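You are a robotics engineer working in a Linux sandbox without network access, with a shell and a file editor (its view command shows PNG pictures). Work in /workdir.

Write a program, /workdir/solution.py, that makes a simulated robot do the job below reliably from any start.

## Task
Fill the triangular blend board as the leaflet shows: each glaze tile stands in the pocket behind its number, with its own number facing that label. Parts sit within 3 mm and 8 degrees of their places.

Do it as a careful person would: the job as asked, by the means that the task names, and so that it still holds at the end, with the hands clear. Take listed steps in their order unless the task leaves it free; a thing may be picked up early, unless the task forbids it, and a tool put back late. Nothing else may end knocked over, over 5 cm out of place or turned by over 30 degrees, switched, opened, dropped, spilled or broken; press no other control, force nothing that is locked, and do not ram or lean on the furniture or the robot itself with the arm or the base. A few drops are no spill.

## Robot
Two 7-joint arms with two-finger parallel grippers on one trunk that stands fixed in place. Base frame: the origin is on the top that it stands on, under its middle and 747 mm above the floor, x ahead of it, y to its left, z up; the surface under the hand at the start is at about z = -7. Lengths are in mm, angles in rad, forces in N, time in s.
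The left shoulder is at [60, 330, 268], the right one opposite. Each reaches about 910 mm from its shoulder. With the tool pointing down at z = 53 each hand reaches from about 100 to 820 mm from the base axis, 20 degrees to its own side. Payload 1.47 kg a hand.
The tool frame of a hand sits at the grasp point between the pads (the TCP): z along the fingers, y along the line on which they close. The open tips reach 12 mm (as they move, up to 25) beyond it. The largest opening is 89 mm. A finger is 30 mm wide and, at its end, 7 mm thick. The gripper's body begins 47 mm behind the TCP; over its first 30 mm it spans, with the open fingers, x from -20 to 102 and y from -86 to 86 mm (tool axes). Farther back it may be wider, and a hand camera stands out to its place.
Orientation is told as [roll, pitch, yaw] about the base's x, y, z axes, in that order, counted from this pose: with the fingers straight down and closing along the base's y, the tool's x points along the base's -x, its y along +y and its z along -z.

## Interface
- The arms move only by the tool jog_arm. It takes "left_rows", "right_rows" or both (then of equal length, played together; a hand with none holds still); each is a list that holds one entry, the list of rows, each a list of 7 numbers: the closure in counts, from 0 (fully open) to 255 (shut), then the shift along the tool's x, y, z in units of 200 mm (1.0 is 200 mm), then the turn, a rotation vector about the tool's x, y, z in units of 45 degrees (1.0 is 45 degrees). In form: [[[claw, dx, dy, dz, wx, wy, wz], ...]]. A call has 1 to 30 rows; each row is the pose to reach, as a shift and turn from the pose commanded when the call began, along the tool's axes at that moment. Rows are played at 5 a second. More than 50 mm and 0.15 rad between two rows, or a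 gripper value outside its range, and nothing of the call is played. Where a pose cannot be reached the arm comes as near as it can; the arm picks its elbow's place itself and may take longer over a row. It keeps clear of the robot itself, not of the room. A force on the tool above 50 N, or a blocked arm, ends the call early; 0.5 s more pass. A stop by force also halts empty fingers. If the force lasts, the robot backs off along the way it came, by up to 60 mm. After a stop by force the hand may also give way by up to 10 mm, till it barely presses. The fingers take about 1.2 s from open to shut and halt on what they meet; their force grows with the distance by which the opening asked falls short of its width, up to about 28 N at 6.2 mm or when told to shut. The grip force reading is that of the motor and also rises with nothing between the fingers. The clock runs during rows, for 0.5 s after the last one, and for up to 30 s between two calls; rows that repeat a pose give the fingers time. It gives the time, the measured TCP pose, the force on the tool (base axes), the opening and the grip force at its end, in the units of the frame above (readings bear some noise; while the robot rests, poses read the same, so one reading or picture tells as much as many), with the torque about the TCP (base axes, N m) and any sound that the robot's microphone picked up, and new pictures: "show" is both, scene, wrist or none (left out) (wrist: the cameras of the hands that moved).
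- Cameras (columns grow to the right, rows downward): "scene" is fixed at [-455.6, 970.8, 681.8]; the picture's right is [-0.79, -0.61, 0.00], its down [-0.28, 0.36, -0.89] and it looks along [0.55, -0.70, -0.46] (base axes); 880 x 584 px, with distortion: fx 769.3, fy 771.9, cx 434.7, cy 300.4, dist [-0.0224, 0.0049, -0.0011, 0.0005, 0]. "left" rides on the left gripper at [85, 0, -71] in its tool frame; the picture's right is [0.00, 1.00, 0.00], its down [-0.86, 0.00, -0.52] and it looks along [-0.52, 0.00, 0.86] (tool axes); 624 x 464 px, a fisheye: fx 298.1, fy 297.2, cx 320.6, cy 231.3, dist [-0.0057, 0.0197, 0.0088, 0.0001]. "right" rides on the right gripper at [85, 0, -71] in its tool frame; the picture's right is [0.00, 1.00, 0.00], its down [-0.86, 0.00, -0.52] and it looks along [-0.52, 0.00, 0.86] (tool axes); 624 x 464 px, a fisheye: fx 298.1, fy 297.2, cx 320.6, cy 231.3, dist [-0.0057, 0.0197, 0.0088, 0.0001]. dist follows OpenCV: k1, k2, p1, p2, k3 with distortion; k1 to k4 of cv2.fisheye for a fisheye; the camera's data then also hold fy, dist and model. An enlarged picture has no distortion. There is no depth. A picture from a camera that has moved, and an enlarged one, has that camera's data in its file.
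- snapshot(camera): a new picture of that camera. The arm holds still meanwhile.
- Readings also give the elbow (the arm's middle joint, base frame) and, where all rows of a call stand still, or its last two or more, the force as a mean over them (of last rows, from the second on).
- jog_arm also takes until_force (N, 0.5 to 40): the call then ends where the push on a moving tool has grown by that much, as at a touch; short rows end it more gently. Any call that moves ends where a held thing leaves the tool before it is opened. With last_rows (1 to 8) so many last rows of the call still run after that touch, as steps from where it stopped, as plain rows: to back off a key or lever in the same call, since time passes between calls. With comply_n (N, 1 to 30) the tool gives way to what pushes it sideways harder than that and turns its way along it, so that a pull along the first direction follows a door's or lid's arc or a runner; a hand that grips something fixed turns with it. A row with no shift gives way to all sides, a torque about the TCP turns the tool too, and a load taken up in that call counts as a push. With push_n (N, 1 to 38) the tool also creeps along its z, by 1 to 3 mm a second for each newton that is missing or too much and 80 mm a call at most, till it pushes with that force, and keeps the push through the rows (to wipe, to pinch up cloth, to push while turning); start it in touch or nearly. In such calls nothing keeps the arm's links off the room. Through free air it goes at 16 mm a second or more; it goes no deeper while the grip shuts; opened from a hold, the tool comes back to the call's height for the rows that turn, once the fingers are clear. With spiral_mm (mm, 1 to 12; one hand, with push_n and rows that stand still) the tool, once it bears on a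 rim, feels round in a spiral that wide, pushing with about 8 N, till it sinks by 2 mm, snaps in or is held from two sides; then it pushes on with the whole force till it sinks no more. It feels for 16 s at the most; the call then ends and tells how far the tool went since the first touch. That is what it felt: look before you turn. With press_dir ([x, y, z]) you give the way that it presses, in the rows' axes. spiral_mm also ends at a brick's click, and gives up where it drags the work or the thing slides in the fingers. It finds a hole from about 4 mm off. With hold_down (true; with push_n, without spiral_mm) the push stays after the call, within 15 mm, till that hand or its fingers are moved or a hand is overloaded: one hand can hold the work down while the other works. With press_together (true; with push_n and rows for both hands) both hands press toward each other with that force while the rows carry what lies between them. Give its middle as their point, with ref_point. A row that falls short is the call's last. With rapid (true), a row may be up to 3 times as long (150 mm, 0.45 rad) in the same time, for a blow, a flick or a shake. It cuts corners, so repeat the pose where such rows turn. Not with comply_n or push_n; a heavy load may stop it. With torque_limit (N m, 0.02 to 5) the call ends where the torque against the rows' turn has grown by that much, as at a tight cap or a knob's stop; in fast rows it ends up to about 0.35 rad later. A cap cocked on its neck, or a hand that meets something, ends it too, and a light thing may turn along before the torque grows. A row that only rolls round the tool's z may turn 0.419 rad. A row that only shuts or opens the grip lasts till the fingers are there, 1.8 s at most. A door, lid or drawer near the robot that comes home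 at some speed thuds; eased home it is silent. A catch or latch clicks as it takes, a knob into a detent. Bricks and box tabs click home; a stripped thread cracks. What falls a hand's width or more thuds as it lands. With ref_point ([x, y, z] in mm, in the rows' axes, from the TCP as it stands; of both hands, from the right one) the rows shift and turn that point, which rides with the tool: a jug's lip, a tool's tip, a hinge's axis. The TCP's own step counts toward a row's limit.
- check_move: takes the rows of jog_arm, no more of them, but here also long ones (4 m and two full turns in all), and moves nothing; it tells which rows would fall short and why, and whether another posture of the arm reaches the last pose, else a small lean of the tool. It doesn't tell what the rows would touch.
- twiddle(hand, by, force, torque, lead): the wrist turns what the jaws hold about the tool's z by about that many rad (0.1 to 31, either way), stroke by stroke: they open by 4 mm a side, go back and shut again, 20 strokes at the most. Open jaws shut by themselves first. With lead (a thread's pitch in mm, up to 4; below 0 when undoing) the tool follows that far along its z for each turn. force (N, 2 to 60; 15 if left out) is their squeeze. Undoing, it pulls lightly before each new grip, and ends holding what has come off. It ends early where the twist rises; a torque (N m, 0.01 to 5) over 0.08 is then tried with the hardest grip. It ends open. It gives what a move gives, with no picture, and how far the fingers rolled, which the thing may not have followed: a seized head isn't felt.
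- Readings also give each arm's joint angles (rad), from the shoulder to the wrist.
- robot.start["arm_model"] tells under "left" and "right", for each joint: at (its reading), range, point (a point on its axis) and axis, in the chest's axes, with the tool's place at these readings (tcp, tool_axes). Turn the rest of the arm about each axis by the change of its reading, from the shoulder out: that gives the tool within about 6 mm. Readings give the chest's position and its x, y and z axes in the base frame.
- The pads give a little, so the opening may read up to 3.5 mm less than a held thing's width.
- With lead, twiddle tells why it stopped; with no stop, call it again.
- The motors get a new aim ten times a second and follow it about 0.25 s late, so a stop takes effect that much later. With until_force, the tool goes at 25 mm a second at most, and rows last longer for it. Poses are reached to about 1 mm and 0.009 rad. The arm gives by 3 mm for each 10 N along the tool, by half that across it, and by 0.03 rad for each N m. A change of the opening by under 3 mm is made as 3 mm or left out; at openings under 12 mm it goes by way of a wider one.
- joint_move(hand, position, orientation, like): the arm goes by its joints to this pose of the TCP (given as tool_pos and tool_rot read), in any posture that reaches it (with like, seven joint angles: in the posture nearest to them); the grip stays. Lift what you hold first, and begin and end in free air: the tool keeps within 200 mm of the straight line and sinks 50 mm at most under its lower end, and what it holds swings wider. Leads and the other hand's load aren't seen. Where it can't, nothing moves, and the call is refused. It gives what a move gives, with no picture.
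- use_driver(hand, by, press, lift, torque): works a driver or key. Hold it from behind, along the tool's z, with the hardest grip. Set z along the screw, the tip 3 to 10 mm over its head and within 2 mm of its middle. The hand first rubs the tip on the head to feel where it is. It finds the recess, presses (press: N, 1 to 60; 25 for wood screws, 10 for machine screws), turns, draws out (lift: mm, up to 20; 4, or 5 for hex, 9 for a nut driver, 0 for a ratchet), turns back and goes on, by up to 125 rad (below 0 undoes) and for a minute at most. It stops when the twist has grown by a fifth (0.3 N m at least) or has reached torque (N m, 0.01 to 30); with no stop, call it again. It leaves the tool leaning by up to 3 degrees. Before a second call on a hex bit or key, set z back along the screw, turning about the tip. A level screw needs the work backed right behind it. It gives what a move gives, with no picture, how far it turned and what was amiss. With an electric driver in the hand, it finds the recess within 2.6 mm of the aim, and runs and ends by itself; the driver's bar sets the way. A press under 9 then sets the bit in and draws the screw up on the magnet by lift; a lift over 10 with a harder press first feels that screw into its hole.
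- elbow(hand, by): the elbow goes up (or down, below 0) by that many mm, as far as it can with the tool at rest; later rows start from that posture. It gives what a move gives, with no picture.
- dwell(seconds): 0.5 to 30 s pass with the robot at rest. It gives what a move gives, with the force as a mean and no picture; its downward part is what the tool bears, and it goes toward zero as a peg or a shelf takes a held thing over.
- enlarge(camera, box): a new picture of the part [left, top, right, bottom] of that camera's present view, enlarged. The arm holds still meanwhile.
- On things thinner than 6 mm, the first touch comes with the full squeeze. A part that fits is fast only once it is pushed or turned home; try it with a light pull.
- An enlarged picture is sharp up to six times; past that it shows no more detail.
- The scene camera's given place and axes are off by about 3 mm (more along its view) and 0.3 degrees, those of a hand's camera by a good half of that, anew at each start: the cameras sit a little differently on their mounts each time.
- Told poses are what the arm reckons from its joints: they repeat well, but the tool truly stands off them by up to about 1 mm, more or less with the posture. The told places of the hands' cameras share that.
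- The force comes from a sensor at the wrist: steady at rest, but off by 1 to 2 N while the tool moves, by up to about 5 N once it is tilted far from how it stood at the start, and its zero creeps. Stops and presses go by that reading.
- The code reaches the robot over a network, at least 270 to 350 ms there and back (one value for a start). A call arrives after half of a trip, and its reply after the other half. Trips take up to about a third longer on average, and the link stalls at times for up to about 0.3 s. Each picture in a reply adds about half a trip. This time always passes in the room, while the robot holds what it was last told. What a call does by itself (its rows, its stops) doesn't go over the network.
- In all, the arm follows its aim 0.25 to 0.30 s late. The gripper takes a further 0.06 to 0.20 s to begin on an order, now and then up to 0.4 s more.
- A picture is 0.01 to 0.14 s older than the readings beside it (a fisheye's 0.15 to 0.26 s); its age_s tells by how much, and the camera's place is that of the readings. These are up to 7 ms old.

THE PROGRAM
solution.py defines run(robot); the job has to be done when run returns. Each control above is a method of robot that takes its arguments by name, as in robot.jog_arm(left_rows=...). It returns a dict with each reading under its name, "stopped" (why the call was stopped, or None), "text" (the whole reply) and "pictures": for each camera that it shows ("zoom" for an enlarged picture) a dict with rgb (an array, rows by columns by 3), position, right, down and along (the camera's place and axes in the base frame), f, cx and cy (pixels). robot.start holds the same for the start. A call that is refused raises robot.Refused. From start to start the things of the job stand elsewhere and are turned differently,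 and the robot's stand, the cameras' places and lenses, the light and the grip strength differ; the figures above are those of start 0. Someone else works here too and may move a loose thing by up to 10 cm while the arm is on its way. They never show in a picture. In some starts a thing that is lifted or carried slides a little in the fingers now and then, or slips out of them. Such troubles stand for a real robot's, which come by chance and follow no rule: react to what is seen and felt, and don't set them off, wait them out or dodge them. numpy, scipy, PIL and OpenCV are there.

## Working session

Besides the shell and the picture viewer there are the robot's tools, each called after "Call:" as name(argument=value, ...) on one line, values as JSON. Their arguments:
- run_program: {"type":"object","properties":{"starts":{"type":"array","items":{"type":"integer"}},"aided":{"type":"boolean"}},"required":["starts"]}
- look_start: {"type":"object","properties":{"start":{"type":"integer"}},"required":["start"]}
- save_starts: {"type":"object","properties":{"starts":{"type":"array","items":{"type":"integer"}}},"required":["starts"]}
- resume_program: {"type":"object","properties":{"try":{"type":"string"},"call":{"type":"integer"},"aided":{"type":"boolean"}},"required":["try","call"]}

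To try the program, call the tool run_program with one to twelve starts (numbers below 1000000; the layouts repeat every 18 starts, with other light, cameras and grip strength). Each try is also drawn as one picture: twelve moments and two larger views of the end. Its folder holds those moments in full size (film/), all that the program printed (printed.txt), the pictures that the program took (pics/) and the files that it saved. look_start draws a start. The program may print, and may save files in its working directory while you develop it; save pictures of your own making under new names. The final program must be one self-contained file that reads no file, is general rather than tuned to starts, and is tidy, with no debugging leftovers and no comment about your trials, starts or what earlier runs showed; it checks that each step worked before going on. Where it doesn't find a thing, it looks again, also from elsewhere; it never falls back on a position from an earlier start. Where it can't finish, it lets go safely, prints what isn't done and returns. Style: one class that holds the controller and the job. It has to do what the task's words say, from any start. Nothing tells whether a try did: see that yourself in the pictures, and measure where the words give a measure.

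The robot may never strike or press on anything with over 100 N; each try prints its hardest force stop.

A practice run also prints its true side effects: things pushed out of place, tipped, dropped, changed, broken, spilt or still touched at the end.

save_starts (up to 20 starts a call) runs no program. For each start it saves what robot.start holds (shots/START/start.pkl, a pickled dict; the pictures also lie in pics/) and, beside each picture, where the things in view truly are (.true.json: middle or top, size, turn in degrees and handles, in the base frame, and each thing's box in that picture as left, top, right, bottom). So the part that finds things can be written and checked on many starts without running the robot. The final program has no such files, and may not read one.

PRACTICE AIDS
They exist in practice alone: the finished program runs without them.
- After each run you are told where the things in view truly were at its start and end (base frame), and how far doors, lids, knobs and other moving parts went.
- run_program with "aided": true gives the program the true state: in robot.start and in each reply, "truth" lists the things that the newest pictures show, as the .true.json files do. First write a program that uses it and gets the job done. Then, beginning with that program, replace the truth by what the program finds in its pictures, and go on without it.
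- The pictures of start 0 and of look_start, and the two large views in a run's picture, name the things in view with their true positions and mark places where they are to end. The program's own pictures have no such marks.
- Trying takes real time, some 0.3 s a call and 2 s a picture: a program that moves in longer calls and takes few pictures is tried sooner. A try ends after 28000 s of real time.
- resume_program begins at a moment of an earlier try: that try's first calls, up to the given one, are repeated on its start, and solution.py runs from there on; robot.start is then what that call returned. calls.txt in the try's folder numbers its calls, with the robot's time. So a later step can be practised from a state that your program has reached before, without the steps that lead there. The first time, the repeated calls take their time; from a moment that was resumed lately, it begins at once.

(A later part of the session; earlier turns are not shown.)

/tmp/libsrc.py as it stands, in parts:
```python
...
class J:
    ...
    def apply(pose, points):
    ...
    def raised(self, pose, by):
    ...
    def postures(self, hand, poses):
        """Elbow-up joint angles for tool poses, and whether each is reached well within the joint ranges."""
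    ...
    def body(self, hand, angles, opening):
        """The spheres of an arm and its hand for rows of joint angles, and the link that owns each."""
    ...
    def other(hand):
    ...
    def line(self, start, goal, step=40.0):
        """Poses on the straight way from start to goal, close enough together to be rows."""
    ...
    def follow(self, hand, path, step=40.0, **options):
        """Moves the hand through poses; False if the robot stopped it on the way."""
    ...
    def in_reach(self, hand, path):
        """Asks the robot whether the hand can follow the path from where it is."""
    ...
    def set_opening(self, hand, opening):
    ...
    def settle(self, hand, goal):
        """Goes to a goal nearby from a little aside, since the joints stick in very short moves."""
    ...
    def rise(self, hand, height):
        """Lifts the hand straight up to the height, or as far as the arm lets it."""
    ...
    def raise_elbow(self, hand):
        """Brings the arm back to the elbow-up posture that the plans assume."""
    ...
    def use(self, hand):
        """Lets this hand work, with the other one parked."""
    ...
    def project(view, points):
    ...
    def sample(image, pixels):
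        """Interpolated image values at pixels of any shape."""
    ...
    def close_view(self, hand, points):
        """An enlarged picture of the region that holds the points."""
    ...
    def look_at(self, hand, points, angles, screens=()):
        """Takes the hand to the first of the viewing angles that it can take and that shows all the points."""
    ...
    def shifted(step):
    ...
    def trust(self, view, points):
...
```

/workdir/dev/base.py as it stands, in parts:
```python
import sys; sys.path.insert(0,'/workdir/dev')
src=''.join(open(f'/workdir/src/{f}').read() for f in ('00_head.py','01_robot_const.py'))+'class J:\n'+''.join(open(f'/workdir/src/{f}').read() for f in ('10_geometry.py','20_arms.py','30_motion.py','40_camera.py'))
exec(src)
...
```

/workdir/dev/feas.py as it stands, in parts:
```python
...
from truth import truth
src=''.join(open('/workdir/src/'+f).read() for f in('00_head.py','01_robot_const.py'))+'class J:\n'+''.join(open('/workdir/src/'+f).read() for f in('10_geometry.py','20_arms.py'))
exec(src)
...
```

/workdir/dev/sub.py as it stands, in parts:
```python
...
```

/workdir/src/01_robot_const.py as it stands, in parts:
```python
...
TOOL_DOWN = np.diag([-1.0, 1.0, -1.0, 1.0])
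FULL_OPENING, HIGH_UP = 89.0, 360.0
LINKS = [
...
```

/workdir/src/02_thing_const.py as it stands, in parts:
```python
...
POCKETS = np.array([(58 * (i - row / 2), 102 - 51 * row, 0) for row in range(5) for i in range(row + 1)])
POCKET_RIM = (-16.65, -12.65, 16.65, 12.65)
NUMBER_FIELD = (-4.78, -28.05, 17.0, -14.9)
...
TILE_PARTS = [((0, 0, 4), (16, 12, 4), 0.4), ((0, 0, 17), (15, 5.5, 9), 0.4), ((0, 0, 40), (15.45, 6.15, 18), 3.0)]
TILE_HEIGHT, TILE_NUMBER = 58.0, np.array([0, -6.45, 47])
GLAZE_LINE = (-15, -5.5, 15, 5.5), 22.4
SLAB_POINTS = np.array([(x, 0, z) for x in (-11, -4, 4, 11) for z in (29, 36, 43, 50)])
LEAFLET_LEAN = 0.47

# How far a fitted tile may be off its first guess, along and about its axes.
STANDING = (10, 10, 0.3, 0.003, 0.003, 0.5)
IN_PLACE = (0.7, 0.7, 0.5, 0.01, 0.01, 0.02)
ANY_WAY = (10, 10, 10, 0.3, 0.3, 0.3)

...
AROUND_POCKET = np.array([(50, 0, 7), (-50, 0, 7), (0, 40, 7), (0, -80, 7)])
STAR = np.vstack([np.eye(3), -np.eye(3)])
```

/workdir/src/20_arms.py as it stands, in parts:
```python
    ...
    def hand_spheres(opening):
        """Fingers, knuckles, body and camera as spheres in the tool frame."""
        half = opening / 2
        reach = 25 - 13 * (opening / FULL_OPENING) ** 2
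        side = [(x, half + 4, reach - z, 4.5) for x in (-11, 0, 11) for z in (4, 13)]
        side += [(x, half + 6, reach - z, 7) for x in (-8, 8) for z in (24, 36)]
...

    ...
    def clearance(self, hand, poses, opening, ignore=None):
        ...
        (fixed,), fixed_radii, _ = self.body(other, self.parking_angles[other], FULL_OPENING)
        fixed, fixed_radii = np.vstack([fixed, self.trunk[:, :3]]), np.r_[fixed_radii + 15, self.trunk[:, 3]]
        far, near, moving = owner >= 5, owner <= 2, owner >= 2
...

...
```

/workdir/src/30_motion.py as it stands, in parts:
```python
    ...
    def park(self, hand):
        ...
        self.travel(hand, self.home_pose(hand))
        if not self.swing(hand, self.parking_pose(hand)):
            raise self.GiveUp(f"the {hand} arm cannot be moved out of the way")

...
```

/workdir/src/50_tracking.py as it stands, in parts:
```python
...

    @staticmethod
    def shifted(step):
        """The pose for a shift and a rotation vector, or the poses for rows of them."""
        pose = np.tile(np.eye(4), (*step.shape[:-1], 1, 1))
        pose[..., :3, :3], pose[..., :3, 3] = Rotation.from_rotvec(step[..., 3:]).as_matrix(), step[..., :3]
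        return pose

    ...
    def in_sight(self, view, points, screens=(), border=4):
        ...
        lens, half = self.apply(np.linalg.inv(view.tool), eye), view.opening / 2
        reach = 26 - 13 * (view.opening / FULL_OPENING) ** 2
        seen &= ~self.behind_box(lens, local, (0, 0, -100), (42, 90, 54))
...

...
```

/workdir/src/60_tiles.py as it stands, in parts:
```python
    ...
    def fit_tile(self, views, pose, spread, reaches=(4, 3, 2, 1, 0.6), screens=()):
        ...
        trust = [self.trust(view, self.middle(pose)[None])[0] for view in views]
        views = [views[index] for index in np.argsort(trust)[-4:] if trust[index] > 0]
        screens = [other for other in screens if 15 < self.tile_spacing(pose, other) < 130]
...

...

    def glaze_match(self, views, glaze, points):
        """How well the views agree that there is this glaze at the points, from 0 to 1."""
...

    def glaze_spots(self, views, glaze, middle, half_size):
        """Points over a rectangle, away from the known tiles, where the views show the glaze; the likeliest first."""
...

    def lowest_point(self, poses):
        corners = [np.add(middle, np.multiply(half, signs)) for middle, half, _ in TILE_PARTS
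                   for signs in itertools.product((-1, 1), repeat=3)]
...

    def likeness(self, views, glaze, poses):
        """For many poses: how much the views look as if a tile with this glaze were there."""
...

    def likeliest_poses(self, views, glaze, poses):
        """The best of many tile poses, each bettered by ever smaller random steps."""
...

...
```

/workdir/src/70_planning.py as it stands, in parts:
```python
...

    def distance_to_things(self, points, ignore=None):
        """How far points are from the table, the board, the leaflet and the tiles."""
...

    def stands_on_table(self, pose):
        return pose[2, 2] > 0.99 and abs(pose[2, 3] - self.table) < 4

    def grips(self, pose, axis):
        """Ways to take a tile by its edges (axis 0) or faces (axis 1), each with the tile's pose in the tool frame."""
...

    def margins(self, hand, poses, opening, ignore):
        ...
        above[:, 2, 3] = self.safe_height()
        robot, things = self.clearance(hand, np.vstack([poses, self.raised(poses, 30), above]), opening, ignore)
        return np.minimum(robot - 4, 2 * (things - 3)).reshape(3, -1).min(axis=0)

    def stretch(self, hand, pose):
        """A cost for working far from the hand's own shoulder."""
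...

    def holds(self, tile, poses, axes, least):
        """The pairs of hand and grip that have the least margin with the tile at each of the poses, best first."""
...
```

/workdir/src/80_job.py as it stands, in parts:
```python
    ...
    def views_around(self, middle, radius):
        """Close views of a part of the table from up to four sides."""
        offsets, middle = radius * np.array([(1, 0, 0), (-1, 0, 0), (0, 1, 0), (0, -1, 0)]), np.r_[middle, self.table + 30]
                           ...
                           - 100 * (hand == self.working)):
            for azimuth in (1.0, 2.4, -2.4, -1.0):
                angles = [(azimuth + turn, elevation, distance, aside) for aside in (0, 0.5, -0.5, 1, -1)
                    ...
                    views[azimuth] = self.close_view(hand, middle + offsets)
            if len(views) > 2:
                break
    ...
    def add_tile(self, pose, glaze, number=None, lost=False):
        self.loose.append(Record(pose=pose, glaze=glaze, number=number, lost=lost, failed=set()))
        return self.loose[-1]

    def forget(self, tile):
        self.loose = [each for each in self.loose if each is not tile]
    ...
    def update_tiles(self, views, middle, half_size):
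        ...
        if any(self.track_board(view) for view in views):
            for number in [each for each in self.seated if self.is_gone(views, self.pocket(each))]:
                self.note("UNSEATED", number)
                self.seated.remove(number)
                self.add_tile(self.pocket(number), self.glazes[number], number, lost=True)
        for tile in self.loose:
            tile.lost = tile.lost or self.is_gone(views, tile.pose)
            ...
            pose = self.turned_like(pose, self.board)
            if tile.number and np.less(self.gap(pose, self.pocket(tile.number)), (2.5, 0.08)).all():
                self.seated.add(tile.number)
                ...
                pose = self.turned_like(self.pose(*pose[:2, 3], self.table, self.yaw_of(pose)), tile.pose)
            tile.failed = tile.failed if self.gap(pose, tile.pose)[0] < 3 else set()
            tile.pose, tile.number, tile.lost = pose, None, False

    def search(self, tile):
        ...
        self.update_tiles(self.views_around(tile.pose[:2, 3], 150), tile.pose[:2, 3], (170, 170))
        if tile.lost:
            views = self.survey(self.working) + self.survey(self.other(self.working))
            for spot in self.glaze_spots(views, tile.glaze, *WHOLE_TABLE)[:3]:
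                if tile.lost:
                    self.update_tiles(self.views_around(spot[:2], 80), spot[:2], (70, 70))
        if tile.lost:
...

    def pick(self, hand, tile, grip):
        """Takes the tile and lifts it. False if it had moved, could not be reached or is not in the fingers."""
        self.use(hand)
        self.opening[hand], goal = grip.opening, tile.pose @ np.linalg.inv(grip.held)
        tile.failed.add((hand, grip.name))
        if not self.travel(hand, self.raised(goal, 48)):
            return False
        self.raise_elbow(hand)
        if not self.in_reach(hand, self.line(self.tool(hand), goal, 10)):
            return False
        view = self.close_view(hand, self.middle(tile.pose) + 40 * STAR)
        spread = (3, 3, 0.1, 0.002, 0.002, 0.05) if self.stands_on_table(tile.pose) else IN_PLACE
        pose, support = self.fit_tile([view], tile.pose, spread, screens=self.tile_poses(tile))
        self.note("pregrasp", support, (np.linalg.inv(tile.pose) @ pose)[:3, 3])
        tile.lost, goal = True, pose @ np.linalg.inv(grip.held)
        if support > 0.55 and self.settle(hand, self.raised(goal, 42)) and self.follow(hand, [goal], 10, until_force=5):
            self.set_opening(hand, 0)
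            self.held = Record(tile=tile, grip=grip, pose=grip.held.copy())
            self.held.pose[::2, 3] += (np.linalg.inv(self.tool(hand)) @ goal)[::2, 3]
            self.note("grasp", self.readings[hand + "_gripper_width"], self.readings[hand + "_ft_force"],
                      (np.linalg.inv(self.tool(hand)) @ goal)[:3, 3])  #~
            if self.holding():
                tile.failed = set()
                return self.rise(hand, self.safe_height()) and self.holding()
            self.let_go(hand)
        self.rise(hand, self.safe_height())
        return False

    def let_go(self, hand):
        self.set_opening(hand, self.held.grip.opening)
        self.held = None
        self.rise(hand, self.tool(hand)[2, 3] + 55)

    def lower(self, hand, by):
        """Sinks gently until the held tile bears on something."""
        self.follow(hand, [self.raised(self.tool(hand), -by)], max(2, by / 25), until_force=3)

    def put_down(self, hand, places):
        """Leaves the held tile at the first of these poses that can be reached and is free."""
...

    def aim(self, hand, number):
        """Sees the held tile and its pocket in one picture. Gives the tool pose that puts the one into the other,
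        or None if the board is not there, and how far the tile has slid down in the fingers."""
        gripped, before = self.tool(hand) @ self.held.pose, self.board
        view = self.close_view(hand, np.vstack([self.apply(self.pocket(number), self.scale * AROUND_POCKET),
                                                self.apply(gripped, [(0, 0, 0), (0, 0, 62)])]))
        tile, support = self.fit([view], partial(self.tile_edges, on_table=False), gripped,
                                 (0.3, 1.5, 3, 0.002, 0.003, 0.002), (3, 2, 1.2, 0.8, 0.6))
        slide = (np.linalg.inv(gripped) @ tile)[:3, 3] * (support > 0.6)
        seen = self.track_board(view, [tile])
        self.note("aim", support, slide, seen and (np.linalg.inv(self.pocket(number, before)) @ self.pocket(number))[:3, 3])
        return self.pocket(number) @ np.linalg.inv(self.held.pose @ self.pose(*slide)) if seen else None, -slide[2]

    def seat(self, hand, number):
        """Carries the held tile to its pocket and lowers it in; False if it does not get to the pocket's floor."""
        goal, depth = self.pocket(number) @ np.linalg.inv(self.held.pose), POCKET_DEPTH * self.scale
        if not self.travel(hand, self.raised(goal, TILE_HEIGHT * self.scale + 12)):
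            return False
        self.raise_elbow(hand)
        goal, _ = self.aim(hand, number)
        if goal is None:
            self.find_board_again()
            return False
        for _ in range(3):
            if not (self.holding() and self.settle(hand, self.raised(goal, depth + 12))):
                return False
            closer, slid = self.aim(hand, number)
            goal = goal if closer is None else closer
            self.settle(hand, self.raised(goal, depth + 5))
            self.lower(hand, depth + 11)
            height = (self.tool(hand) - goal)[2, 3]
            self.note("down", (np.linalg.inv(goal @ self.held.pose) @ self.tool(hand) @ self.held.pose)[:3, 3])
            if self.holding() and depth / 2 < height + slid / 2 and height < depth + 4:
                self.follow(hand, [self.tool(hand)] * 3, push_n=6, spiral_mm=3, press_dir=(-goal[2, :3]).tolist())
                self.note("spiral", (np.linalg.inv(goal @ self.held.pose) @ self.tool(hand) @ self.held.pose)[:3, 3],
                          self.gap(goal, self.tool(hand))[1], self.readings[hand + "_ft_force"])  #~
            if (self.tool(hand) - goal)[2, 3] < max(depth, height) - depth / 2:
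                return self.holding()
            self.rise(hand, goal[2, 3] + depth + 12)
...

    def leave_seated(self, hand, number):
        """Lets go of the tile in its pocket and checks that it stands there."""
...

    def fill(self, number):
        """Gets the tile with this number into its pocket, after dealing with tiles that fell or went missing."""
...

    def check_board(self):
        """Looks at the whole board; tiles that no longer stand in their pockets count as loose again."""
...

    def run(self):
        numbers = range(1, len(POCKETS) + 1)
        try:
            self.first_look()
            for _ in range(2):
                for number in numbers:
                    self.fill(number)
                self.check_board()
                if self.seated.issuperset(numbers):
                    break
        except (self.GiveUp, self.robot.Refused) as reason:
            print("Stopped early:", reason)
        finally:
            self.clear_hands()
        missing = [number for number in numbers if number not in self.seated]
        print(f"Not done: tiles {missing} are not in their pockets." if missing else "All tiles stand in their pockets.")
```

View /tmp/a.png

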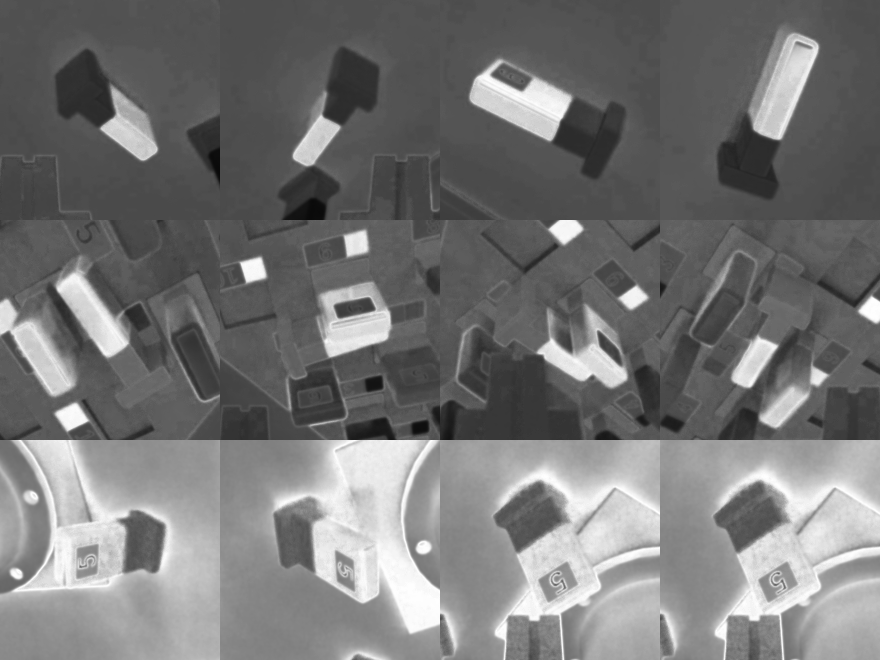

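```bash
cd /workdir/dev && python3 - <<'EOF'
from sub import *
sub('02_thing_const.py','''LEAFLET_LEAN''','''ON_FACE = 1.69
LEAFLET_LEAN''')
cut('60_tiles.py','''    def glaze_match(''','''    def glaze_spots''','''    def uncovered(self, view, points):
        """Whether the view shows something else than a known tile in the direction of the points."""
        free = np.ones(view.rgb.shape[:2], np.uint8)
        for pose in self.tile_poses():
            if self.in_sight(view, self.middle(pose)[None], border=-60)[0]:
                corners = self.project(view, self.apply(pose, self.scale * TILE_CORNERS[8:]))
                cv2.fillConvexPoly(free, cv2.convexHull(corners.round().astype(np.int32)), 0)
        return self.sample(free, self.project(view, points))

    def glaze_match(self, views, glaze, points):
        """How well the views agree that there is this glaze at the points, from 0 to 1."""
        total, weights = np.zeros((2, *points.shape[:-1]))
        for view in views:
            weight = self.trust(view, points) * self.uncovered(view, points)
            if weight.any():
                gap = self.colour_gap(self.tints(view, points[weight > 0]), glaze)
                total[weight > 0] += weight[weight > 0] / (1 + (gap / 4) ** 2)
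                weights += weight
        return total / np.maximum(weights, 2)

''')
sub('02_thing_const.py','''TILE_HEIGHT, TILE_NUMBER''','''TILE_CORNERS = np.array([np.add(middle, np.multiply(half, signs)) for middle, half, _ in TILE_PARTS
                         for signs in itertools.product((-1, 1), repeat=3)])
TILE_HEIGHT, TILE_NUMBER''')
cut('60_tiles.py','''        corners = [np.add(middle''','''    def likeness''','''        return poses[..., 2, 3] + self.scale * (poses[..., 2, :3] @ TILE_CORNERS.T).min(axis=-1)

''')
cut('60_tiles.py','''    def likeliest_poses(''',None,'''    def likeliest_poses(self, views, glaze, poses, level):
        """The best of many tile poses, each bettered by ever smaller random steps; level ones, or in any way."""
        random, scores = np.random.default_rng(0), self.likeness(views, glaze, poses)
        spread = (2.5, 2.5, 0, 0, 0, 0.12) if level else (2.5, 2.5, 2.5, 0.12, 0.12, 0.12)
        for count, size in ((120, 1), (100, 1), (80, 0.8), (60, 0.6), (50, 0.4), (40, 0.25))[2 * level:]:
            steps = self.shifted(np.vstack([np.zeros(6), size * random.normal(size=(30, 6)) * spread]))
            poses = poses[np.argsort(-scores)[:count], None]
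            pivots = np.tile(np.eye(4), (len(poses), 1, 1, 1))
            pivots[..., :3, 3] = self.middle(poses)
            trials = pivots @ steps @ np.linalg.inv(pivots) @ poses
            scores = self.likeness(views, glaze, trials.reshape(-1, 4, 4)).reshape(len(trials), -1)
            poses, scores = trials[np.arange(len(trials)), scores.argmax(axis=1)], scores.max(axis=1)
        return poses

    def poses_at(self, spot, attitudes):
        """Poses on the table or the board that have a tile's slab near the spot, for pairs of tilt and spin."""
        turns = [self.pose(yaw=yaw, pitch=tilt) @ self.pose(yaw=spin, z=-40 * self.scale) for tilt, spin in attitudes
                 for yaw in np.linspace(0, 2 * np.pi, int(20 * np.sin(tilt)) + 1, endpoint=False)]
        shifts, outside = np.array(list(itertools.product(range(-12, 13, 4), repeat=2))), self.board_distance(spot)
        floors = [self.table] * int(outside > -20) + [self.board[2, 3] - 1] * int(outside < 20)
        poses = np.tile(turns, (len(floors), len(shifts), 1, 1, 1))
        poses[..., :2, 3] += (spot[:2] + shifts)[:, None]
        poses[..., 2, 3] += np.reshape(floors, (-1, 1, 1)) - self.lowest_point(poses)
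        return poses.reshape(-1, 4, 4)

    def could_rest(self, pose):
        """Whether a tile at this pose would touch something without reaching into it."""
        slab, corners = (self.apply(pose, self.scale * points) for points in (SLAB_POINTS, TILE_CORNERS))
        return self.distance_to_things(slab).min() > 1 and -9 < self.distance_to_things(corners).min() < 5

    def stray_tile(self, views, glaze, middle, half_size):
        """The pose of a tile with this glaze that stands, lies or leans in any way within a rectangle; or None."""
        spins, found = np.arange(6) * np.pi / 6, []
        resting = [*itertools.product((0, np.pi), spins), (np.pi / 2, 0), (ON_FACE, np.pi / 2)]
        leaning = list(itertools.product(np.arange(0.3, 2.3, 0.325), spins))
        for spot in self.glaze_spots(views, glaze, middle, half_size)[:6]:
            for attitudes in (resting, leaning):
                poses = self.likeliest_poses(views, glaze, self.poses_at(spot, attitudes), attitudes is resting)
                for pose, support in self.best_fits(views, poses, ANY_WAY, 6, self.tile_poses()):
                    match = self.glaze_match(views, glaze, self.apply(pose, self.scale * SLAB_POINTS)).mean()
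                    found += [(support + 0.5 * match, pose)] if self.could_rest(pose) else []
                self.note("spot", spot, [(self.middle(p).round().tolist(), round(float(s), 2)) for p, s in sorted(self.dbg, key=lambda e: -e[1])[:1]])
            if any(merit > 1.05 for merit, _ in found):
                break
        self.note("stray", [(self.middle(pose).round().tolist(), round(float(merit), 2)) for merit, pose in found])
        return max([(0.8, None), *found], key=lambda each: each[0])[1]

''')
EOF
python3 t_stray.py 013_start16:46,47,48,49 013_start4:66,67,68,69 013_start15:48,49,50
```

```text
013_start16:46,47,48,49 [465.0, 62.0, 17.0] 91
  note spot [470.    47.    26.12] [([465.0, 63.0, 18.0], 0.73)]
  note spot [470.    47.    26.12] [([467.0, 64.0, 18.0], 0.58)]
  note stray [([465.0, 63.0, 18.0], 1.1), ([467.0, 64.0, 18.0], 0.94)]
(array([465.17,  63.32,  18.15]), array([-1.  ,  0.  , -0.02]), array([0.95])) 10
013_start4:66,67,68,69 [359.0, 166.0, 41.0] 91
  note spot [359.   181.    48.98] [([360.0, 169.0, 42.0], 0.88)]
  note spot [359.   181.    48.98] [([364.0, 177.0, 52.0], 0.51)]
  note stray [([360.0, 169.0, 42.0], 1.27)]
(array([360.16, 169.04,  42.3 ]), array([-1.  ,  0.  , -0.03]), array([0.78])) 9
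013_start15:48,49,50 [159.0, 301.0, 28.0] 36
  note spot [129.  381.    1.7] [([124.0, 363.0, 1.0], 0.39)]
  note spot [129.  381.    1.7] [([129.0, 367.0, 13.0], 0.34)]
  note spot [124.  271.    1.7] [([109.0, 272.0, 9.0], 0.34)]
  note spot [124.  271.    1.7] [([109.0, 277.0, 5.0], 0.46)]
  note spot [149.  306.   11.7] [([144.0, 312.0, 12.0], 0.35)]
  note spot [149.  306.   11.7] [([160.0, 304.0, 24.0], 0.57)]
  note spot [139.  301.   56.7] [([147.0, 300.0, 8.0], 0.34)]
  note spot [139.  301.   56.7] [([159.0, 301.0, 29.0], 0.76)]
  note stray [([159.0, 301.0, 29.0], 1.14)]
(array([159.35, 300.91,  28.75]), array([0.03, 0.6 , 0.8 ]), array([0.97])) 27
```

```bash
cd /workdir/dev && cat > t1.py <<'EOF'
from lib import *
d=rload('013_start5'); j,v=at(d,28); print(v.tool)
for dz in (0,43,80):
    p=j.raised(v.tool,dz); a,ok=j.postures('left',[p]); c,r,o=j.body('left',a,30); (f,),fr,fo=j.body('right',j.parking_angles['right'],89)
    D=np.linalg.norm(c[0][:,None]-f,axis=-1)-r[:,None]-fr; i,k=np.unravel_index(D.argmin(),D.shape)
    print(dz,a.round(2),D.min().round(),o[i],c[0][i],r[i],fo[k],f[k],fr[k],[D[:,fo==q].min().round() for q in range(5)])
print(j.parking_angles)
EOF
python3 t1.py; cd ..; grep -h -B2 REFUSED runs/013_start{4,6}/log.txt | cut -c1-200; grep -h SHORT runs/013_start{4,11,14,15}/log.txt | sed -E 's/.*\(row [0-9]+: ([^;]*);.*/\1/' | sort | uniq -c
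```

```text
[[  -0.97    0.24    0.03  183.32]
 [   0.24    0.97   -0.01 -259.15]
 [  -0.03    0.     -1.    139.32]
 [   0.      0.      0.      1.  ]]
0 [[ 1.37  0.52  0.    1.6  -0.03  1.01 -1.99]] 32.0 7 [  98.59 -238.1   213.7 ] 21.0 1 [  59.8  -329.9   231.33] 48.0 [np.float64(45.0), np.float64(32.0), np.float64(32.0), np.float64(60.0), np.float64(187.0)]
43 [[ 1.37  0.47  0.    1.54 -0.03  1.12 -2.  ]] 19.0 7 [ 167.96 -314.06  237.27] 18.0 2 [ 128.51 -379.94  268.  ] 46.0 [np.float64(69.0), np.float64(23.0), np.float64(19.0), np.float64(41.0), np.float64(161.0)]
80 [[ 1.37  0.45  0.    1.47 -0.03  1.21 -2.  ]] 13.0 7 [ 167.96 -314.06  274.27] 18.0 2 [ 128.51 -379.94  268.  ] 46.0 [np.float64(76.0), np.float64(18.0), np.float64(13.0), np.float64(35.0), np.float64(143.0)]
{'left': array([-2.2 , -0.09,  0.  ,  1.76,  0.  ,  1.47, -0.  ]), 'right': array([-2.2 , -0.09,  0.  ,  1.77,  0.  ,  1.47, -0.  ])}
[1006 t1887] SHORT left hand would fall short: row 26, 27, 28, 29, 30 (row 26: the arm would meet the other arm; short by 16.0 mm and 0.052 rad; no clear posture reaches the last pose from here; it do
[1006 t1887] detour left [ 129.03 -126.39   79.26]
[1007 t1887] REFUSED joint_move it found no way there; nothing moved
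--
[1014 t1892] SHORT left hand would fall short: row 18, 19, 20, 21, 22, 23, 24 (row 18: the arm would meet the other arm; short by 32.0 mm and 0.0 rad; no clear posture reaches the last pose from here;
[1014 t1892] detour left [ 129.03 -126.39   79.26]
[1015 t1892] REFUSED joint_move it found no way there; nothing moved
--
[438 t812] grasp 11.6 [-0.4, -1.2, 0.5] [ 0.05 -0.18  0.6 ]
[446 t826] plan 14 14 True left 1 -1 0.0 [300.     0.    -7.16] 1.0
[452 t836] REFUSED joint_move it found no way there; nothing moved
      3 joint 1, 7 at its end (1 is at the shoulder)
      2 the arm is stretched
    116 the arm would meet the other arm
     13 the arm would meet the robot's body
```

```bash
cd /workdir/dev && python3 - <<'EOF'
from sub import *
sub('02_thing_const.py','''
# How far a fitted tile''','''
# Ways to take a tile, the usual one first: the axis along which the fingers close, the height on the tile that they
# point at, how far short of that the tool point stays, the width there and the room added to it on the way in.
GRIPS = [(1, 44, 8, 12.3, 18), (0, 44, 8, 31, 18), (1, 44, 20, 12.3, 11), (0, 44, 20, 31, 11),
         (1, 32, 14, 12.3, 11), (0, 18, 16, 31, 11), (1, 0, 16, 24, 11), (2, 29, 8, 58, 12)]

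# How far a fitted tile''')
sub('01_robot_const.py','FULL_OPENING, HIGH_UP = 89.0, 360.0','FULL_OPENING, HIGH_UP, FOOT_GUARD = 89.0, 360.0, 105.0')
cut('20_arms.py','''        fixed, fixed_radii = np.vstack''','''        things = ''','''        fixed, fixed_radii = np.vstack([fixed, self.trunk[:, :3]]), np.r_[fixed_radii + 20, self.trunk[:, 3]]
        far, near, moving = owner >= 5, owner <= 2, owner >= 2
        robot = np.min([self.sphere_gap(centres[:, far], radii[far], centres[:, near], radii[near] + 11),
                        self.sphere_gap(centres[:, moving], radii[moving], fixed, fixed_radii),
                        80 * (self.arms[hand].limits[6, 1] - np.abs(angles[:, 6])),
                        *(2 * (np.hypot(*(poses[:, :2, 3] - arm.shoulder[:2]).T) - FOOT_GUARD)
                          for arm in self.arms.values())], axis=0)
''')
sub('30_motion.py','''        if not self.swing(hand, self.parking_pose(hand)):
''','''        if not (self.swing(hand, self.parking_pose(hand)) or self.travel(hand, self.parking_pose(hand))):
''')
cut('70_planning.py','''    def grips(''','''    def stretch(''','''    def grips(self, pose, kind):
        """Grips of one kind on a tile at this pose, leaning in many ways; each has the tile's pose in the tool frame."""
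        axis, height, short, width, room = kind
        target, width, found = self.apply(pose, (0, 0, height * self.scale)), width * self.scale, []
        floor = self.board[2, 3] if self.board_distance(target) < 10 else self.table
        for sign, lean in itertools.product((1, -1), 0.15 * np.arange(-7, 8)) if abs(pose[2, axis]) < 0.72 else ():
            closing = sign * pose[:3, axis]
            tool = self.pose(yaw=np.arctan2(-closing[0], closing[1]), roll=np.arcsin(closing[2]))
            tool = tool @ self.pose(pitch=lean) @ TOOL_DOWN
            tool[:3, 3] = target - short * tool[:3, 2]
            tips = [(x, side * (width + room + 14) / 2, self.finger_reach(width)) for x in (-15, 15) for side in (-1, 1)]
            too_low = floor + 3 - self.apply(tool, tips)[:, 2].min()
            tool = self.drawn_back(tool, max(0.0, too_low) / np.hypot(*closing[:2]))
            found.append(Record(held=np.linalg.inv(tool) @ pose, width=width, opening=width + room, lean=lean,
                                name=(GRIPS.index(kind), sign, lean),  #~
                                cost=25 * abs(lean) + sign + 4 * min(GRIPS.index(kind), 3)))
        return found

    @staticmethod
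    def drawn_back(tools, by):
        """Tool poses, moved up as steeply as they can be without a finger sweeping through what is between them."""
        way, moved = (0, 0, 1) - tools[..., 2, 1, None] * tools[..., :3, 1], tools.copy()
        moved[..., :3, 3] += by * way / np.linalg.norm(way, axis=-1, keepdims=True)
        return moved

    def margins(self, hand, poses, opening, ignore):
        """How much room is to spare at tool poses and above them; below zero there is too little."""
        poses = np.asarray(poses)
        above = poses.copy()
        above[:, 2, 3] = self.safe_height()
        robot, things = self.clearance(hand, np.vstack([poses, self.drawn_back(poses, 35), above]), opening, ignore)
        return np.minimum(robot - 4, 2 * (things - 3)).reshape(3, -1).min(axis=0)

''')
sub('20_arms.py','''    @staticmethod
    def hand_spheres(opening):''','''    @staticmethod
    def finger_reach(opening):
        """How far the finger tips stand out beyond the tool point."""
        return 25 - 13 * (opening / FULL_OPENING) ** 2

    def hand_spheres(self, opening):''')
sub('20_arms.py','''        half = opening / 2
        reach = 25 - 13 * (opening / FULL_OPENING) ** 2
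''','''        half, reach = opening / 2, self.finger_reach(opening)
''')
sub('50_tracking.py','''reach = 26 - 13 * (view.opening / FULL_OPENING) ** 2''','''reach = self.finger_reach(view.opening) + 1''')
cut('70_planning.py','''    def holds(''',None,'''    def holds(self, tile, poses, kinds, least):
        """The pairs of hand and grip that have the least margin with the tile at each of the poses, best first.
        Those that are like one that has failed on this tile are left out."""
        found = []
        for hand, kind in itertools.product(HANDS, kinds):
            failed = [tool for each, tool in tile.failed if each == hand]
            grips = [grip for grip in self.grips(poses[0], kind)
                     if not any(self.alike(poses[0] @ np.linalg.inv(grip.held), tool, 8, 0.2) for tool in failed)]
            if grips:
                tools = [pose @ np.linalg.inv(grip.held) for pose in poses for grip in grips]
                margins = self.margins(hand, tools, grips[0].opening, tile).reshape(len(poses), -1).min(axis=0)
                cost = 2 * (hand != self.working) + sum(self.stretch(hand, pose) for pose in poses)
                found += [(cost + grip.cost - min(margin, 20) - 6 * min(margin, 0), hand, grip)
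                          for grip, margin in zip(grips, margins) if margin > least]
        return [each[1:] for each in sorted(found, key=lambda each: each[0])]

    def direct_holds(self, tile, pose, number):
        """The holds that take the tile from this pose into its pocket."""
        holds = self.holds(tile, [pose, self.pocket(number)], GRIPS[:1], 3) if self.stands_on_table(pose) else []
        return [(hand, grip) for hand, grip in holds if abs(grip.lean) < 0.8]

    def lifting_holds(self, tile, least=-1):
        """The holds that lift the tile at all."""
        return self.holds(tile, [tile.pose], GRIPS[:4] if tile.pose[2, 2] > 0.95 else GRIPS, least)

    def free_spots(self, tile):
        """Places on the table with room for a tile and the fingers, and more beside a fallen one; the handiest first."""
        x, y = np.meshgrid(np.arange(150, 511, 20.0), np.arange(-560, 561, 20.0))
        spots = np.dstack([x, y, np.full_like(x, self.table)]).reshape(-1, 3)
        room = np.minimum(self.board_distance(spots) + 5, self.leaflet_distance(spots) - 30)
        for pose in self.tile_poses(tile):
            keep_off = 15 if pose[2, 2] > 0.95 else 70
            room = np.minimum(room, np.linalg.norm((spots - self.middle(pose))[:, :2], axis=1) - keep_off)
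        room = np.minimum(room, np.linalg.norm((spots - self.middle(tile.pose))[:, :2], axis=1))
        reach = [np.hypot(*(spots - arm.shoulder)[:, :2].T) for arm in self.arms.values()]
        merit = np.minimum(room, 80) - 0.1 * np.abs(np.subtract(reach, 400)).sum(axis=0)
        fit = (room > 45) & (np.min(reach, axis=0) > 2 * FOOT_GUARD)
        chosen = []
        for spot in spots[fit][np.argsort(-merit[fit])]:
            if all(np.linalg.norm(spot - other) > 80 for other in chosen):
                chosen.append(spot)
        return chosen

    def resting_places(self, hand, tile, grip, attitude):
        """The poses on free spots of the table, in this attitude, in which the hand can leave the tile."""
        if (attitude @ np.linalg.inv(grip.held))[2, 2] > -0.5:
            return []
        yaws = self.yaw_of(self.board) + np.pi / 6 * np.array([0, 1, -1, 2, -2, 3, -3, 4, -4, 5, -5, 6])
        poses = [self.pose(*spot, yaw) @ attitude for spot in self.free_spots(tile) for yaw in yaws]
        margins = self.margins(hand, poses @ np.linalg.inv(grip.held), grip.opening, tile) if poses else []
        return [pose for pose, margin in zip(poses, margins) if margin > (8 if attitude[2, 2] > 0.5 else 0)]

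    def lying_attitudes(self, grip):
        """The ways in which a tile in this grip can be laid on a face or an edge, with the fingers just off the table."""
        for tilt, flip in itertools.product((self.pose(roll=ON_FACE), self.pose(pitch=np.pi / 2)), (0, np.pi)):
            pose = tilt @ self.pose(yaw=flip, z=-30)
            pose = self.raised(pose, -self.lowest_point(pose))
            tool = pose @ np.linalg.inv(grip.held)
            tips = self.apply(tool, [(x, 0, self.finger_reach(grip.width)) for x in (-15, 15)])[:, 2].min()
            if abs(tool[2, 1]) < 0.2 and tips > -6:
                yield self.raised(pose, max(0.0, 4 + 45 * abs(tool[2, 1]) - tips))

    def plan_to_stand(self, tile, number, lifts):
        """Hand, grip and places to stand the tile on the table, if possible where it can go on into the pocket."""
        moves, fallback = ((hand, grip, self.resting_places(hand, tile, grip, np.eye(4))) for hand, grip in lifts), None
        for hand, grip, places in itertools.islice((move for move in moves if move[2]), 6):
            fallback = fallback or (hand, grip, places)
            for index, pose in enumerate(places[:24]):
                if self.direct_holds(tile, pose, number):
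                    return hand, grip, places[index:]
        return fallback

    def plan_to_lay(self, tile, lifts):
        """Hand, grip and places to lay a fallen tile where there is room to stand it up."""
        moves = ((hand, grip, self.resting_places(hand, tile, grip, attitude))
                 for hand, grip in lifts for attitude in self.lying_attitudes(grip))
        for hand, grip, places in itertools.islice((move for move in moves if move[2]), 6):
            for index, pose in enumerate(places[:48]):
                if any(self.resting_places(each, tile, next_grip, np.eye(4))
                       for each, next_grip in self.holds(tile, [self.raised(pose, 5)], GRIPS[:2], 7)):
                    return hand, grip, places[index:]
        return None

    def plan(self, tile, number, least=-1):
        """The next move of the tile toward its pocket: hand, grip and resting places (none to go straight in)."""
        for hand, grip in self.direct_holds(tile, tile.pose, number) if tile.number == number else ():
            return hand, grip, []
        lifts = self.lifting_holds(tile, least)
        return self.plan_to_stand(tile, number, lifts) or self.plan_to_lay(tile, lifts)

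    def obstacles(self, tile):
        """The poses of the fewest other tiles that have to go for a hand to get at this one; the nearest first."""
        others, options = self.tile_poses(tile), []
        loose, seated, self.loose, self.seated = self.loose, self.seated, [tile], set()
        lifts = self.lifting_holds(tile)
        self.loose, self.seated = loose, seated
        for _, grip in lifts:
            spheres, tool = self.hand_spheres(grip.opening), tile.pose @ np.linalg.inv(grip.held)
            centres = np.array([self.apply(self.drawn_back(tool, by), spheres[:, :3]) for by in (0, 35)])
            options.append([pose for pose in others if (self.tile_distance(pose, centres) - spheres[:, 3]).min() < 2.5])
        return sorted(min(filter(len, options), key=len, default=[]), key=partial(self.tile_spacing, tile.pose))

''')
cut('70_planning.py','''    def distance_to_things''','''    def stands_on_table''','''    def tile_distance(self, pose, points):
        local = self.apply(np.linalg.inv(pose), points) / self.scale
        return self.scale * np.minimum(*(np.linalg.norm(np.maximum(np.abs(local - middle) - half, 0), axis=-1)
                                         for middle, half in (((0, 0, 4), (16, 12, 4)), ((0, 0, 30), (16, 6.5, 30)))))

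    def distance_to_things(self, points, ignore=None):
        """How far points are from the table, the board, the leaflet and the tiles."""
        over_board = np.maximum(self.board_distance(points), points[..., 2] - self.board[2, 3])
        distance = np.minimum(np.minimum(points[..., 2] - self.table, over_board), self.leaflet_distance(points))
        low = points[..., 2] < self.table + 220
        for pose in self.tile_poses(ignore):
            distance[low] = np.minimum(distance[low], self.tile_distance(pose, points[low]))
        return distance

''')
sub('10_geometry.py','''    @staticmethod
    def beads''','''    def alike(self, a, b, distance, angle):
        return np.less(self.gap(a, b), (distance, angle)).all()

    @staticmethod
    def beads''')
EOF
cat t_plan.py; python3 - <<'EOF'
import json,glob
import numpy as np
Y=[]
for f in glob.glob('/workdir/shots/*/pics/*scene*.true.json'):
    T=json.load(open(f)); T=T if isinstance(T,list) else T.get('things',T)
    Y+=[t['centre'][:2] for t in T if 'tile' in t['name'] and 'number' in t['name']]
print(np.min(Y,0),np.max(Y,0),len(Y))
EOF
```

```text
import sys; sys.path.insert(0,'/workdir/dev')
from lib import *
from truth import truth
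from multiprocessing import Pool
def f(s):
    T=truth(s)
    for p in glob.glob(f'/workdir/runs/*_start{s}/v/017.pkl'):
        for k,t in pickle.load(open(p,'rb'))['truth'].items(): T[NAMES.index(k.split()[1])+1 if k.startswith('number') else k]=t
    if 'blend board' not in T: return f'{s}: no board'
    j=J(Record(start=pickle.load(open(f'/workdir/shots/{s}/start.pkl','rb')))); b=T['blend board']; j.scale=k=b['size'][0]/361.8; j.table=b['foot_top_z'][0]
    j.board=j.pose(*b['centre'][:2],j.table+28.5*k,np.radians(b['yaw']))@j.pose(y=3.5*k)
    j.leaflet=Record(pose=j.board@j.pose(0,136.5*k+30,-28.5*k,roll=-.47),left=-250,right=250)
    tiles={n:j.add_tile(j.pose(*T[n]['centre'][:2],j.table,np.radians(T[n]['yaw'])),None,n) for n in range(1,16) if n in T}; out=f'{s}: '; t0=time.time()
    for n in range(1,16):
        t=tiles.get(n)
        for _ in range(4 if t else 0):
            p=j.plan(t,n)
            if p is None: out+=f'{n}:NONE '; break
            h,g,pl=p; j.working=h; m=j.margins(h,[e@np.linalg.inv(g.held) for e in (t.pose,pl[0] if pl else j.pocket(n))],g.opening,t)
            if pl or abs(g.lean)>.35 or m.min()<8: out+=f"{n}{'R' if pl else ''}:{h[0]}{g.axis}{g.lean:+.2f}({m[0]:.0f},{m[1]:.0f}) "
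            if not pl: break
            t.pose=pl[0]
        if t: j.forget(t)
        j.seated.add(n)
    return out+f'{time.time()-t0:.0f}s'
for o in Pool(2).map(f,[int(a) for a in sys.argv[1:]] or range(18)): print(o)
[  38. -553.] [530. 630.] 267
```

```bash
cd /workdir/dev && python3 - <<'EOF'
from sub import *
sub('70_planning.py','np.arange(-560, 561, 20.0))','self.board[1, 3] + np.arange(-420, 421, 20.0))')
sub('80_job.py','lost=lost, failed=set()))','lost=lost, failed=[], tries=0))')
sub('80_job.py','''            for number in [each for each in self.seated if self.is_gone(views, self.pocket(each))]:
                self.note("UNSEATED", number)
                self.seated.remove(number)
                self.add_tile(self.pocket(number), self.glazes[number], number, lost=True)
''','''            for number in [each for each in self.seated if self.is_gone(views, self.pocket(each))]:
                self.note("UNSEATED", number)
                self.unseat(number).lost = True
''')
sub('80_job.py','''    def forget(''','''    def unseat(self, number):
        self.seated.remove(number)
        return self.add_tile(self.pocket(number), self.glazes[number], number)

    def forget(''')
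sub('80_job.py','''np.less(self.gap(pose, self.pocket(tile.number)), (2.5, 0.08)).all()''','''self.alike(pose, self.pocket(tile.number), 2.5, 0.08)''')
sub('80_job.py','''            tile.failed = tile.failed if self.gap(pose, tile.pose)[0] < 3 else set()
''','')
sub('80_job.py','''        """Close views of a part of the table from up to four sides."""''','''        """Close views of a part of the table from up to four sides and from above."""''')
cut('80_job.py','''            for azimuth in (1.0, 2.4''','''            if len(views) > 2''','''            self.opening[hand] = FULL_OPENING
            for azimuth, slope in ((1.0, 1.05), (2.4, 1.05), (1.7, 1.4), (-2.4, 1.05), (-1.0, 1.05)):
                angles = [(azimuth + turn, slope + steeper, distance, aside) for aside in (0, 0.5, -0.5, 1, -1)
                          for distance in (250, 320) for turn in (0, 0.4, -0.4) for steeper in (0, 0.16)]
                if azimuth not in views and self.look_at(hand, middle + offsets / 3, angles):
                    views[azimuth] = self.close_view(hand, middle + offsets)
''')
sub('80_job.py','if len(views) > 2:','if len(views) > 3:')
sub('60_tiles.py','np.argsort(trust)[-4:]','np.argsort(trust)[-5:]')
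cut('80_job.py','''    def pick(''','''    def lower(''','''    def pick(self, hand, tile, grip):
        """Takes the tile and lifts it. False if it had moved, could not be reached or is not in the fingers."""
        self.use(hand)
        self.opening[hand], goal = grip.opening, tile.pose @ np.linalg.inv(grip.held)
        tile.failed.append((hand, goal))
        if not self.travel(hand, self.drawn_back(goal, 48)):
            return False
        self.raise_elbow(hand)
        if not self.in_reach(hand, self.line(self.tool(hand), goal, 10)):
            return False
        tile.lost = True
        if self.stands_on_table(tile.pose):
            view = self.close_view(hand, self.middle(tile.pose) + 40 * STAR)
            pose, support = self.fit_tile([view], tile.pose, (3, 3, 0.1, 0.002, 0.002, 0.05), screens=self.tile_poses())
            self.note("pregrasp", support, (np.linalg.inv(tile.pose) @ pose)[:3, 3])
            if support < 0.55:
                return False
            goal = pose @ np.linalg.inv(grip.held)
        self.settle(hand, self.drawn_back(goal, 42))
        self.follow(hand, [goal], 10, until_force=5)
        if self.gap(self.tool(hand), goal)[0] < 5:
            self.set_opening(hand, 0)
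        self.held = Record(tile=tile, grip=grip, pose=grip.held.copy())
        self.held.pose[::2, 3] += (np.linalg.inv(self.tool(hand)) @ goal)[::2, 3]
        self.note("grasp", self.readings[hand + "_gripper_width"], grip.width, self.readings[hand + "_ft_force"],
                  (np.linalg.inv(self.tool(hand)) @ goal)[:3, 3])  #~
        if not self.holding():
            self.let_go(hand)
            return False
        tile.failed.clear()
        return self.rise(hand, self.safe_height()) and self.holding()

    def let_go(self, hand):
        self.set_opening(hand, self.held.grip.opening)
        self.held = None
        self.follow(hand, [self.drawn_back(self.tool(hand), 55)], 20)

''')
cut('80_job.py','''    def aim(''','''    def leave_seated''','''    def aim(self, hand, number):
        """Sees the held tile and its pocket in one picture. Gives the tool pose that puts the one into the other,
        or None if the board is not there."""
        gripped = self.tool(hand) @ self.held.pose
        self.dbg = self.board
        view = self.close_view(hand, np.vstack([self.apply(self.pocket(number), self.scale * AROUND_POCKET),
                                                self.apply(gripped, 1.1 * self.scale * TILE_CORNERS)]))
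        fits = [self.fit([view], partial(self.tile_edges, on_table=False), gripped @ self.pose(z=-slid),
                         IN_FINGERS, (2.5, 2, 1.2, 0.8, 0.6)) for slid in (0, 4, 8, 12)]
        tile, support = max([(gripped, 0.6), *fits], key=lambda each: each[1] - 0.01 * self.gap(each[0], gripped)[0])
        slide = self.pose(*(np.linalg.inv(gripped) @ tile)[:3, 3])
        self.note("aim", support, slide[:3, 3])
        return self.pocket(number) @ np.linalg.inv(self.held.pose @ slide) if self.track_board(view, [tile]) else None

    def seat(self, hand, number):
        """Carries the held tile to its pocket and lowers it in; False if it is lost or stays high above the floor."""
        goal, depth = self.pocket(number) @ np.linalg.inv(self.held.pose), POCKET_DEPTH * self.scale
        if not self.travel(hand, self.raised(goal, TILE_HEIGHT * self.scale + 12)):
            return False
        self.raise_elbow(hand)
        goal = self.aim(hand, number)
        if goal is None:
            self.find_board_again()
            return False
        if not (self.holding() and self.settle(hand, self.raised(goal, depth + 14))):
            return False
        closer = self.aim(hand, number)
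        goal = goal if closer is None else closer
        self.settle(hand, self.raised(goal, depth + 7))
        self.lower(hand, depth + 13)
        self.note("down", (np.linalg.inv(goal @ self.held.pose) @ self.tool(hand) @ self.held.pose)[:3, 3])
        if self.holding() and depth / 2 < (self.tool(hand) - goal)[2, 3]:
            self.follow(hand, [self.tool(hand)] * 3, push_n=6, spiral_mm=3, press_dir=(-goal[2, :3]).tolist())
            self.note("spiral", (np.linalg.inv(goal @ self.held.pose) @ self.tool(hand) @ self.held.pose)[:3, 3],
                      self.gap(goal, self.tool(hand))[1], self.readings[hand + "_ft_force"])  #~
        return self.holding() and (self.tool(hand) - goal)[2, 3] < depth + 4

''')
sub('80_job.py','''        self.dbg = self.board
''','')
sub('02_thing_const.py','''ANY_WAY =''','''IN_FINGERS = (0.3, 1.5, 3, 0.002, 0.003, 0.002)
ANY_WAY =''')
cut('80_job.py','''    def fill(''','''    def check_board''','''    def next_tile(self, number):
        """The tile to work on: one that went missing or fell on the board, else the likeliest for the number."""
        urgent = [tile for tile in self.loose
                  if tile.tries < PATIENCE and (tile.lost or self.board_distance(self.middle(tile.pose)) < 0)]
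        return max(urgent, key=lambda tile: (tile.lost, tile.pose[2, 2])) if urgent else self.likeliest(number)

    def make_room(self, tile, number):
        """Moves away a tile that keeps the fingers from this one; if there is none, tries a tighter hold."""
        for pose in self.obstacles(tile)[:1]:
            for each in [each for each in self.seated if np.allclose(self.pocket(each), pose)]:
                self.unseat(each)
            tile = next(other for other in self.loose if np.allclose(other.pose, pose))
            number = tile.number or number
        self.note("ROOM", tile.number, tile.pose[:3, 3])
        lifts = self.lifting_holds(tile, least=-12)
        plan = self.plan_to_stand(tile, number, lifts) or self.plan_to_lay(tile, lifts)
        if plan:
            self.move(tile, number, *plan)

    def step(self, number):
        """Does the next thing that brings the tile with this number nearer to its pocket; False if nothing does."""
        tile = self.next_tile(number)
        tile.tries += 1
        if tile.tries > PATIENCE:
            return False
        if not tile.lost and not tile.number and self.stands_on_table(tile.pose):
            self.inspect(tile, number)
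        if tile.lost:
            return self.search(tile) or tile.number not in (None, number)
        if tile.number in (None, number) or not self.stands_on_table(tile.pose):
            plan = self.plan(tile, number)
            if plan:
                self.move(tile, number, *plan)
            else:
                self.make_room(tile, number)
        return True

    def fill_board(self):
        """Fills the pockets in the order of their numbers, passing over those for which nothing more can be done."""
        waiting = set(NUMBERS)
        for _ in range(5 * len(NUMBERS)):
            number = min(waiting - self.seated, default=None)
            if number and not self.step(number):
                self.note("NOT DONE", number)
                waiting.remove(number)

''')
cut('80_job.py','''    def run(''',None,'''    def run(self):
        try:
            self.first_look()
            for _ in range(3):
                self.fill_board()
                self.check_board()
                if self.seated.issuperset(NUMBERS):
                    break
                for tile in self.loose:
                    tile.tries, tile.failed = PATIENCE // 2, []
        except (self.GiveUp, self.robot.Refused) as reason:
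            print("Stopped early:", reason)
        finally:
            self.clear_hands()
        missing = [number for number in NUMBERS if number not in self.seated]
        print(f"Not done: tiles {missing} are not in their pockets." if missing else "All tiles stand in their pockets.")
''')
sub('80_job.py','''        if tile.lost:
            self.forget(tile)

''','''        if tile.lost:
            self.forget(tile)
        return not tile.lost

''')
sub('02_thing_const.py','''POCKET_RIM =''','''NUMBERS = range(1, len(POCKETS) + 1)
POCKET_RIM =''')
sub('02_thing_const.py','''STAR = np.vstack([np.eye(3), -np.eye(3)])
''','''STAR = np.vstack([np.eye(3), -np.eye(3)])

# How many looks and moves are spent on one tile before the others get their turn.
PATIENCE = 14
''')
sub('dev/t_plan.py','{g.axis}','{g.name[0]}')
EOF
python3 t_plan.py
```

```text
0: 7:l0+0.75(21,32) 14:l0+0.15(6,15) 1s
1: 2:l0+0.75(5,30) 1s
2: 5:l0+0.45(22,5) 12:l0+0.45(26,5) 1s
3: 5:l0+0.60(14,5) 10:r0+0.00(7,20) 12R:l2+0.60(1,24) 14:r0-0.45(47,8) 2s
4: 7:l0-0.45(20,27) 1s
5: 7:r0-0.30(5,10) 11R:r1-0.15(14,16) 12R:l0-0.45(24,14) 3s
6: 6R:r2+0.00(15,56) 14R:r0-0.15(44,39) 15:r0-0.45(19,27) 2s
7: 5:l0+0.60(19,5) 1s
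8: 1s
9: 5R:l1-0.45(13,42) 9:l0+0.30(6,8) 2s
10: 4:l0-0.30(6,10) 1s
11: 2:r0+0.75(5,28) 5:l0+0.45(15,6) 12:l0-0.45(33,6) 1s
12: 12:l0-0.45(44,7) 1s
13: 7R:r1-0.15(1,47) 10:r0-0.45(39,26) 14R:r0-0.45(39,39) 14R:r0+0.00(34,18) 14R:r0+0.00(18,34) 14R:r0+0.00(34,18) 15:r0-0.60(37,22) 57s
14: 5:r0+0.00(8,18) 1s
15: 5R:l1-0.45(44,16) 12R:l1-0.30(47,54) 14:r0-0.60(34,4) 2s
16: 12:l0-0.60(48,6) 1s
17: 4:r0-0.60(20,31) 5R:l1-0.45(24,51) 2s
```

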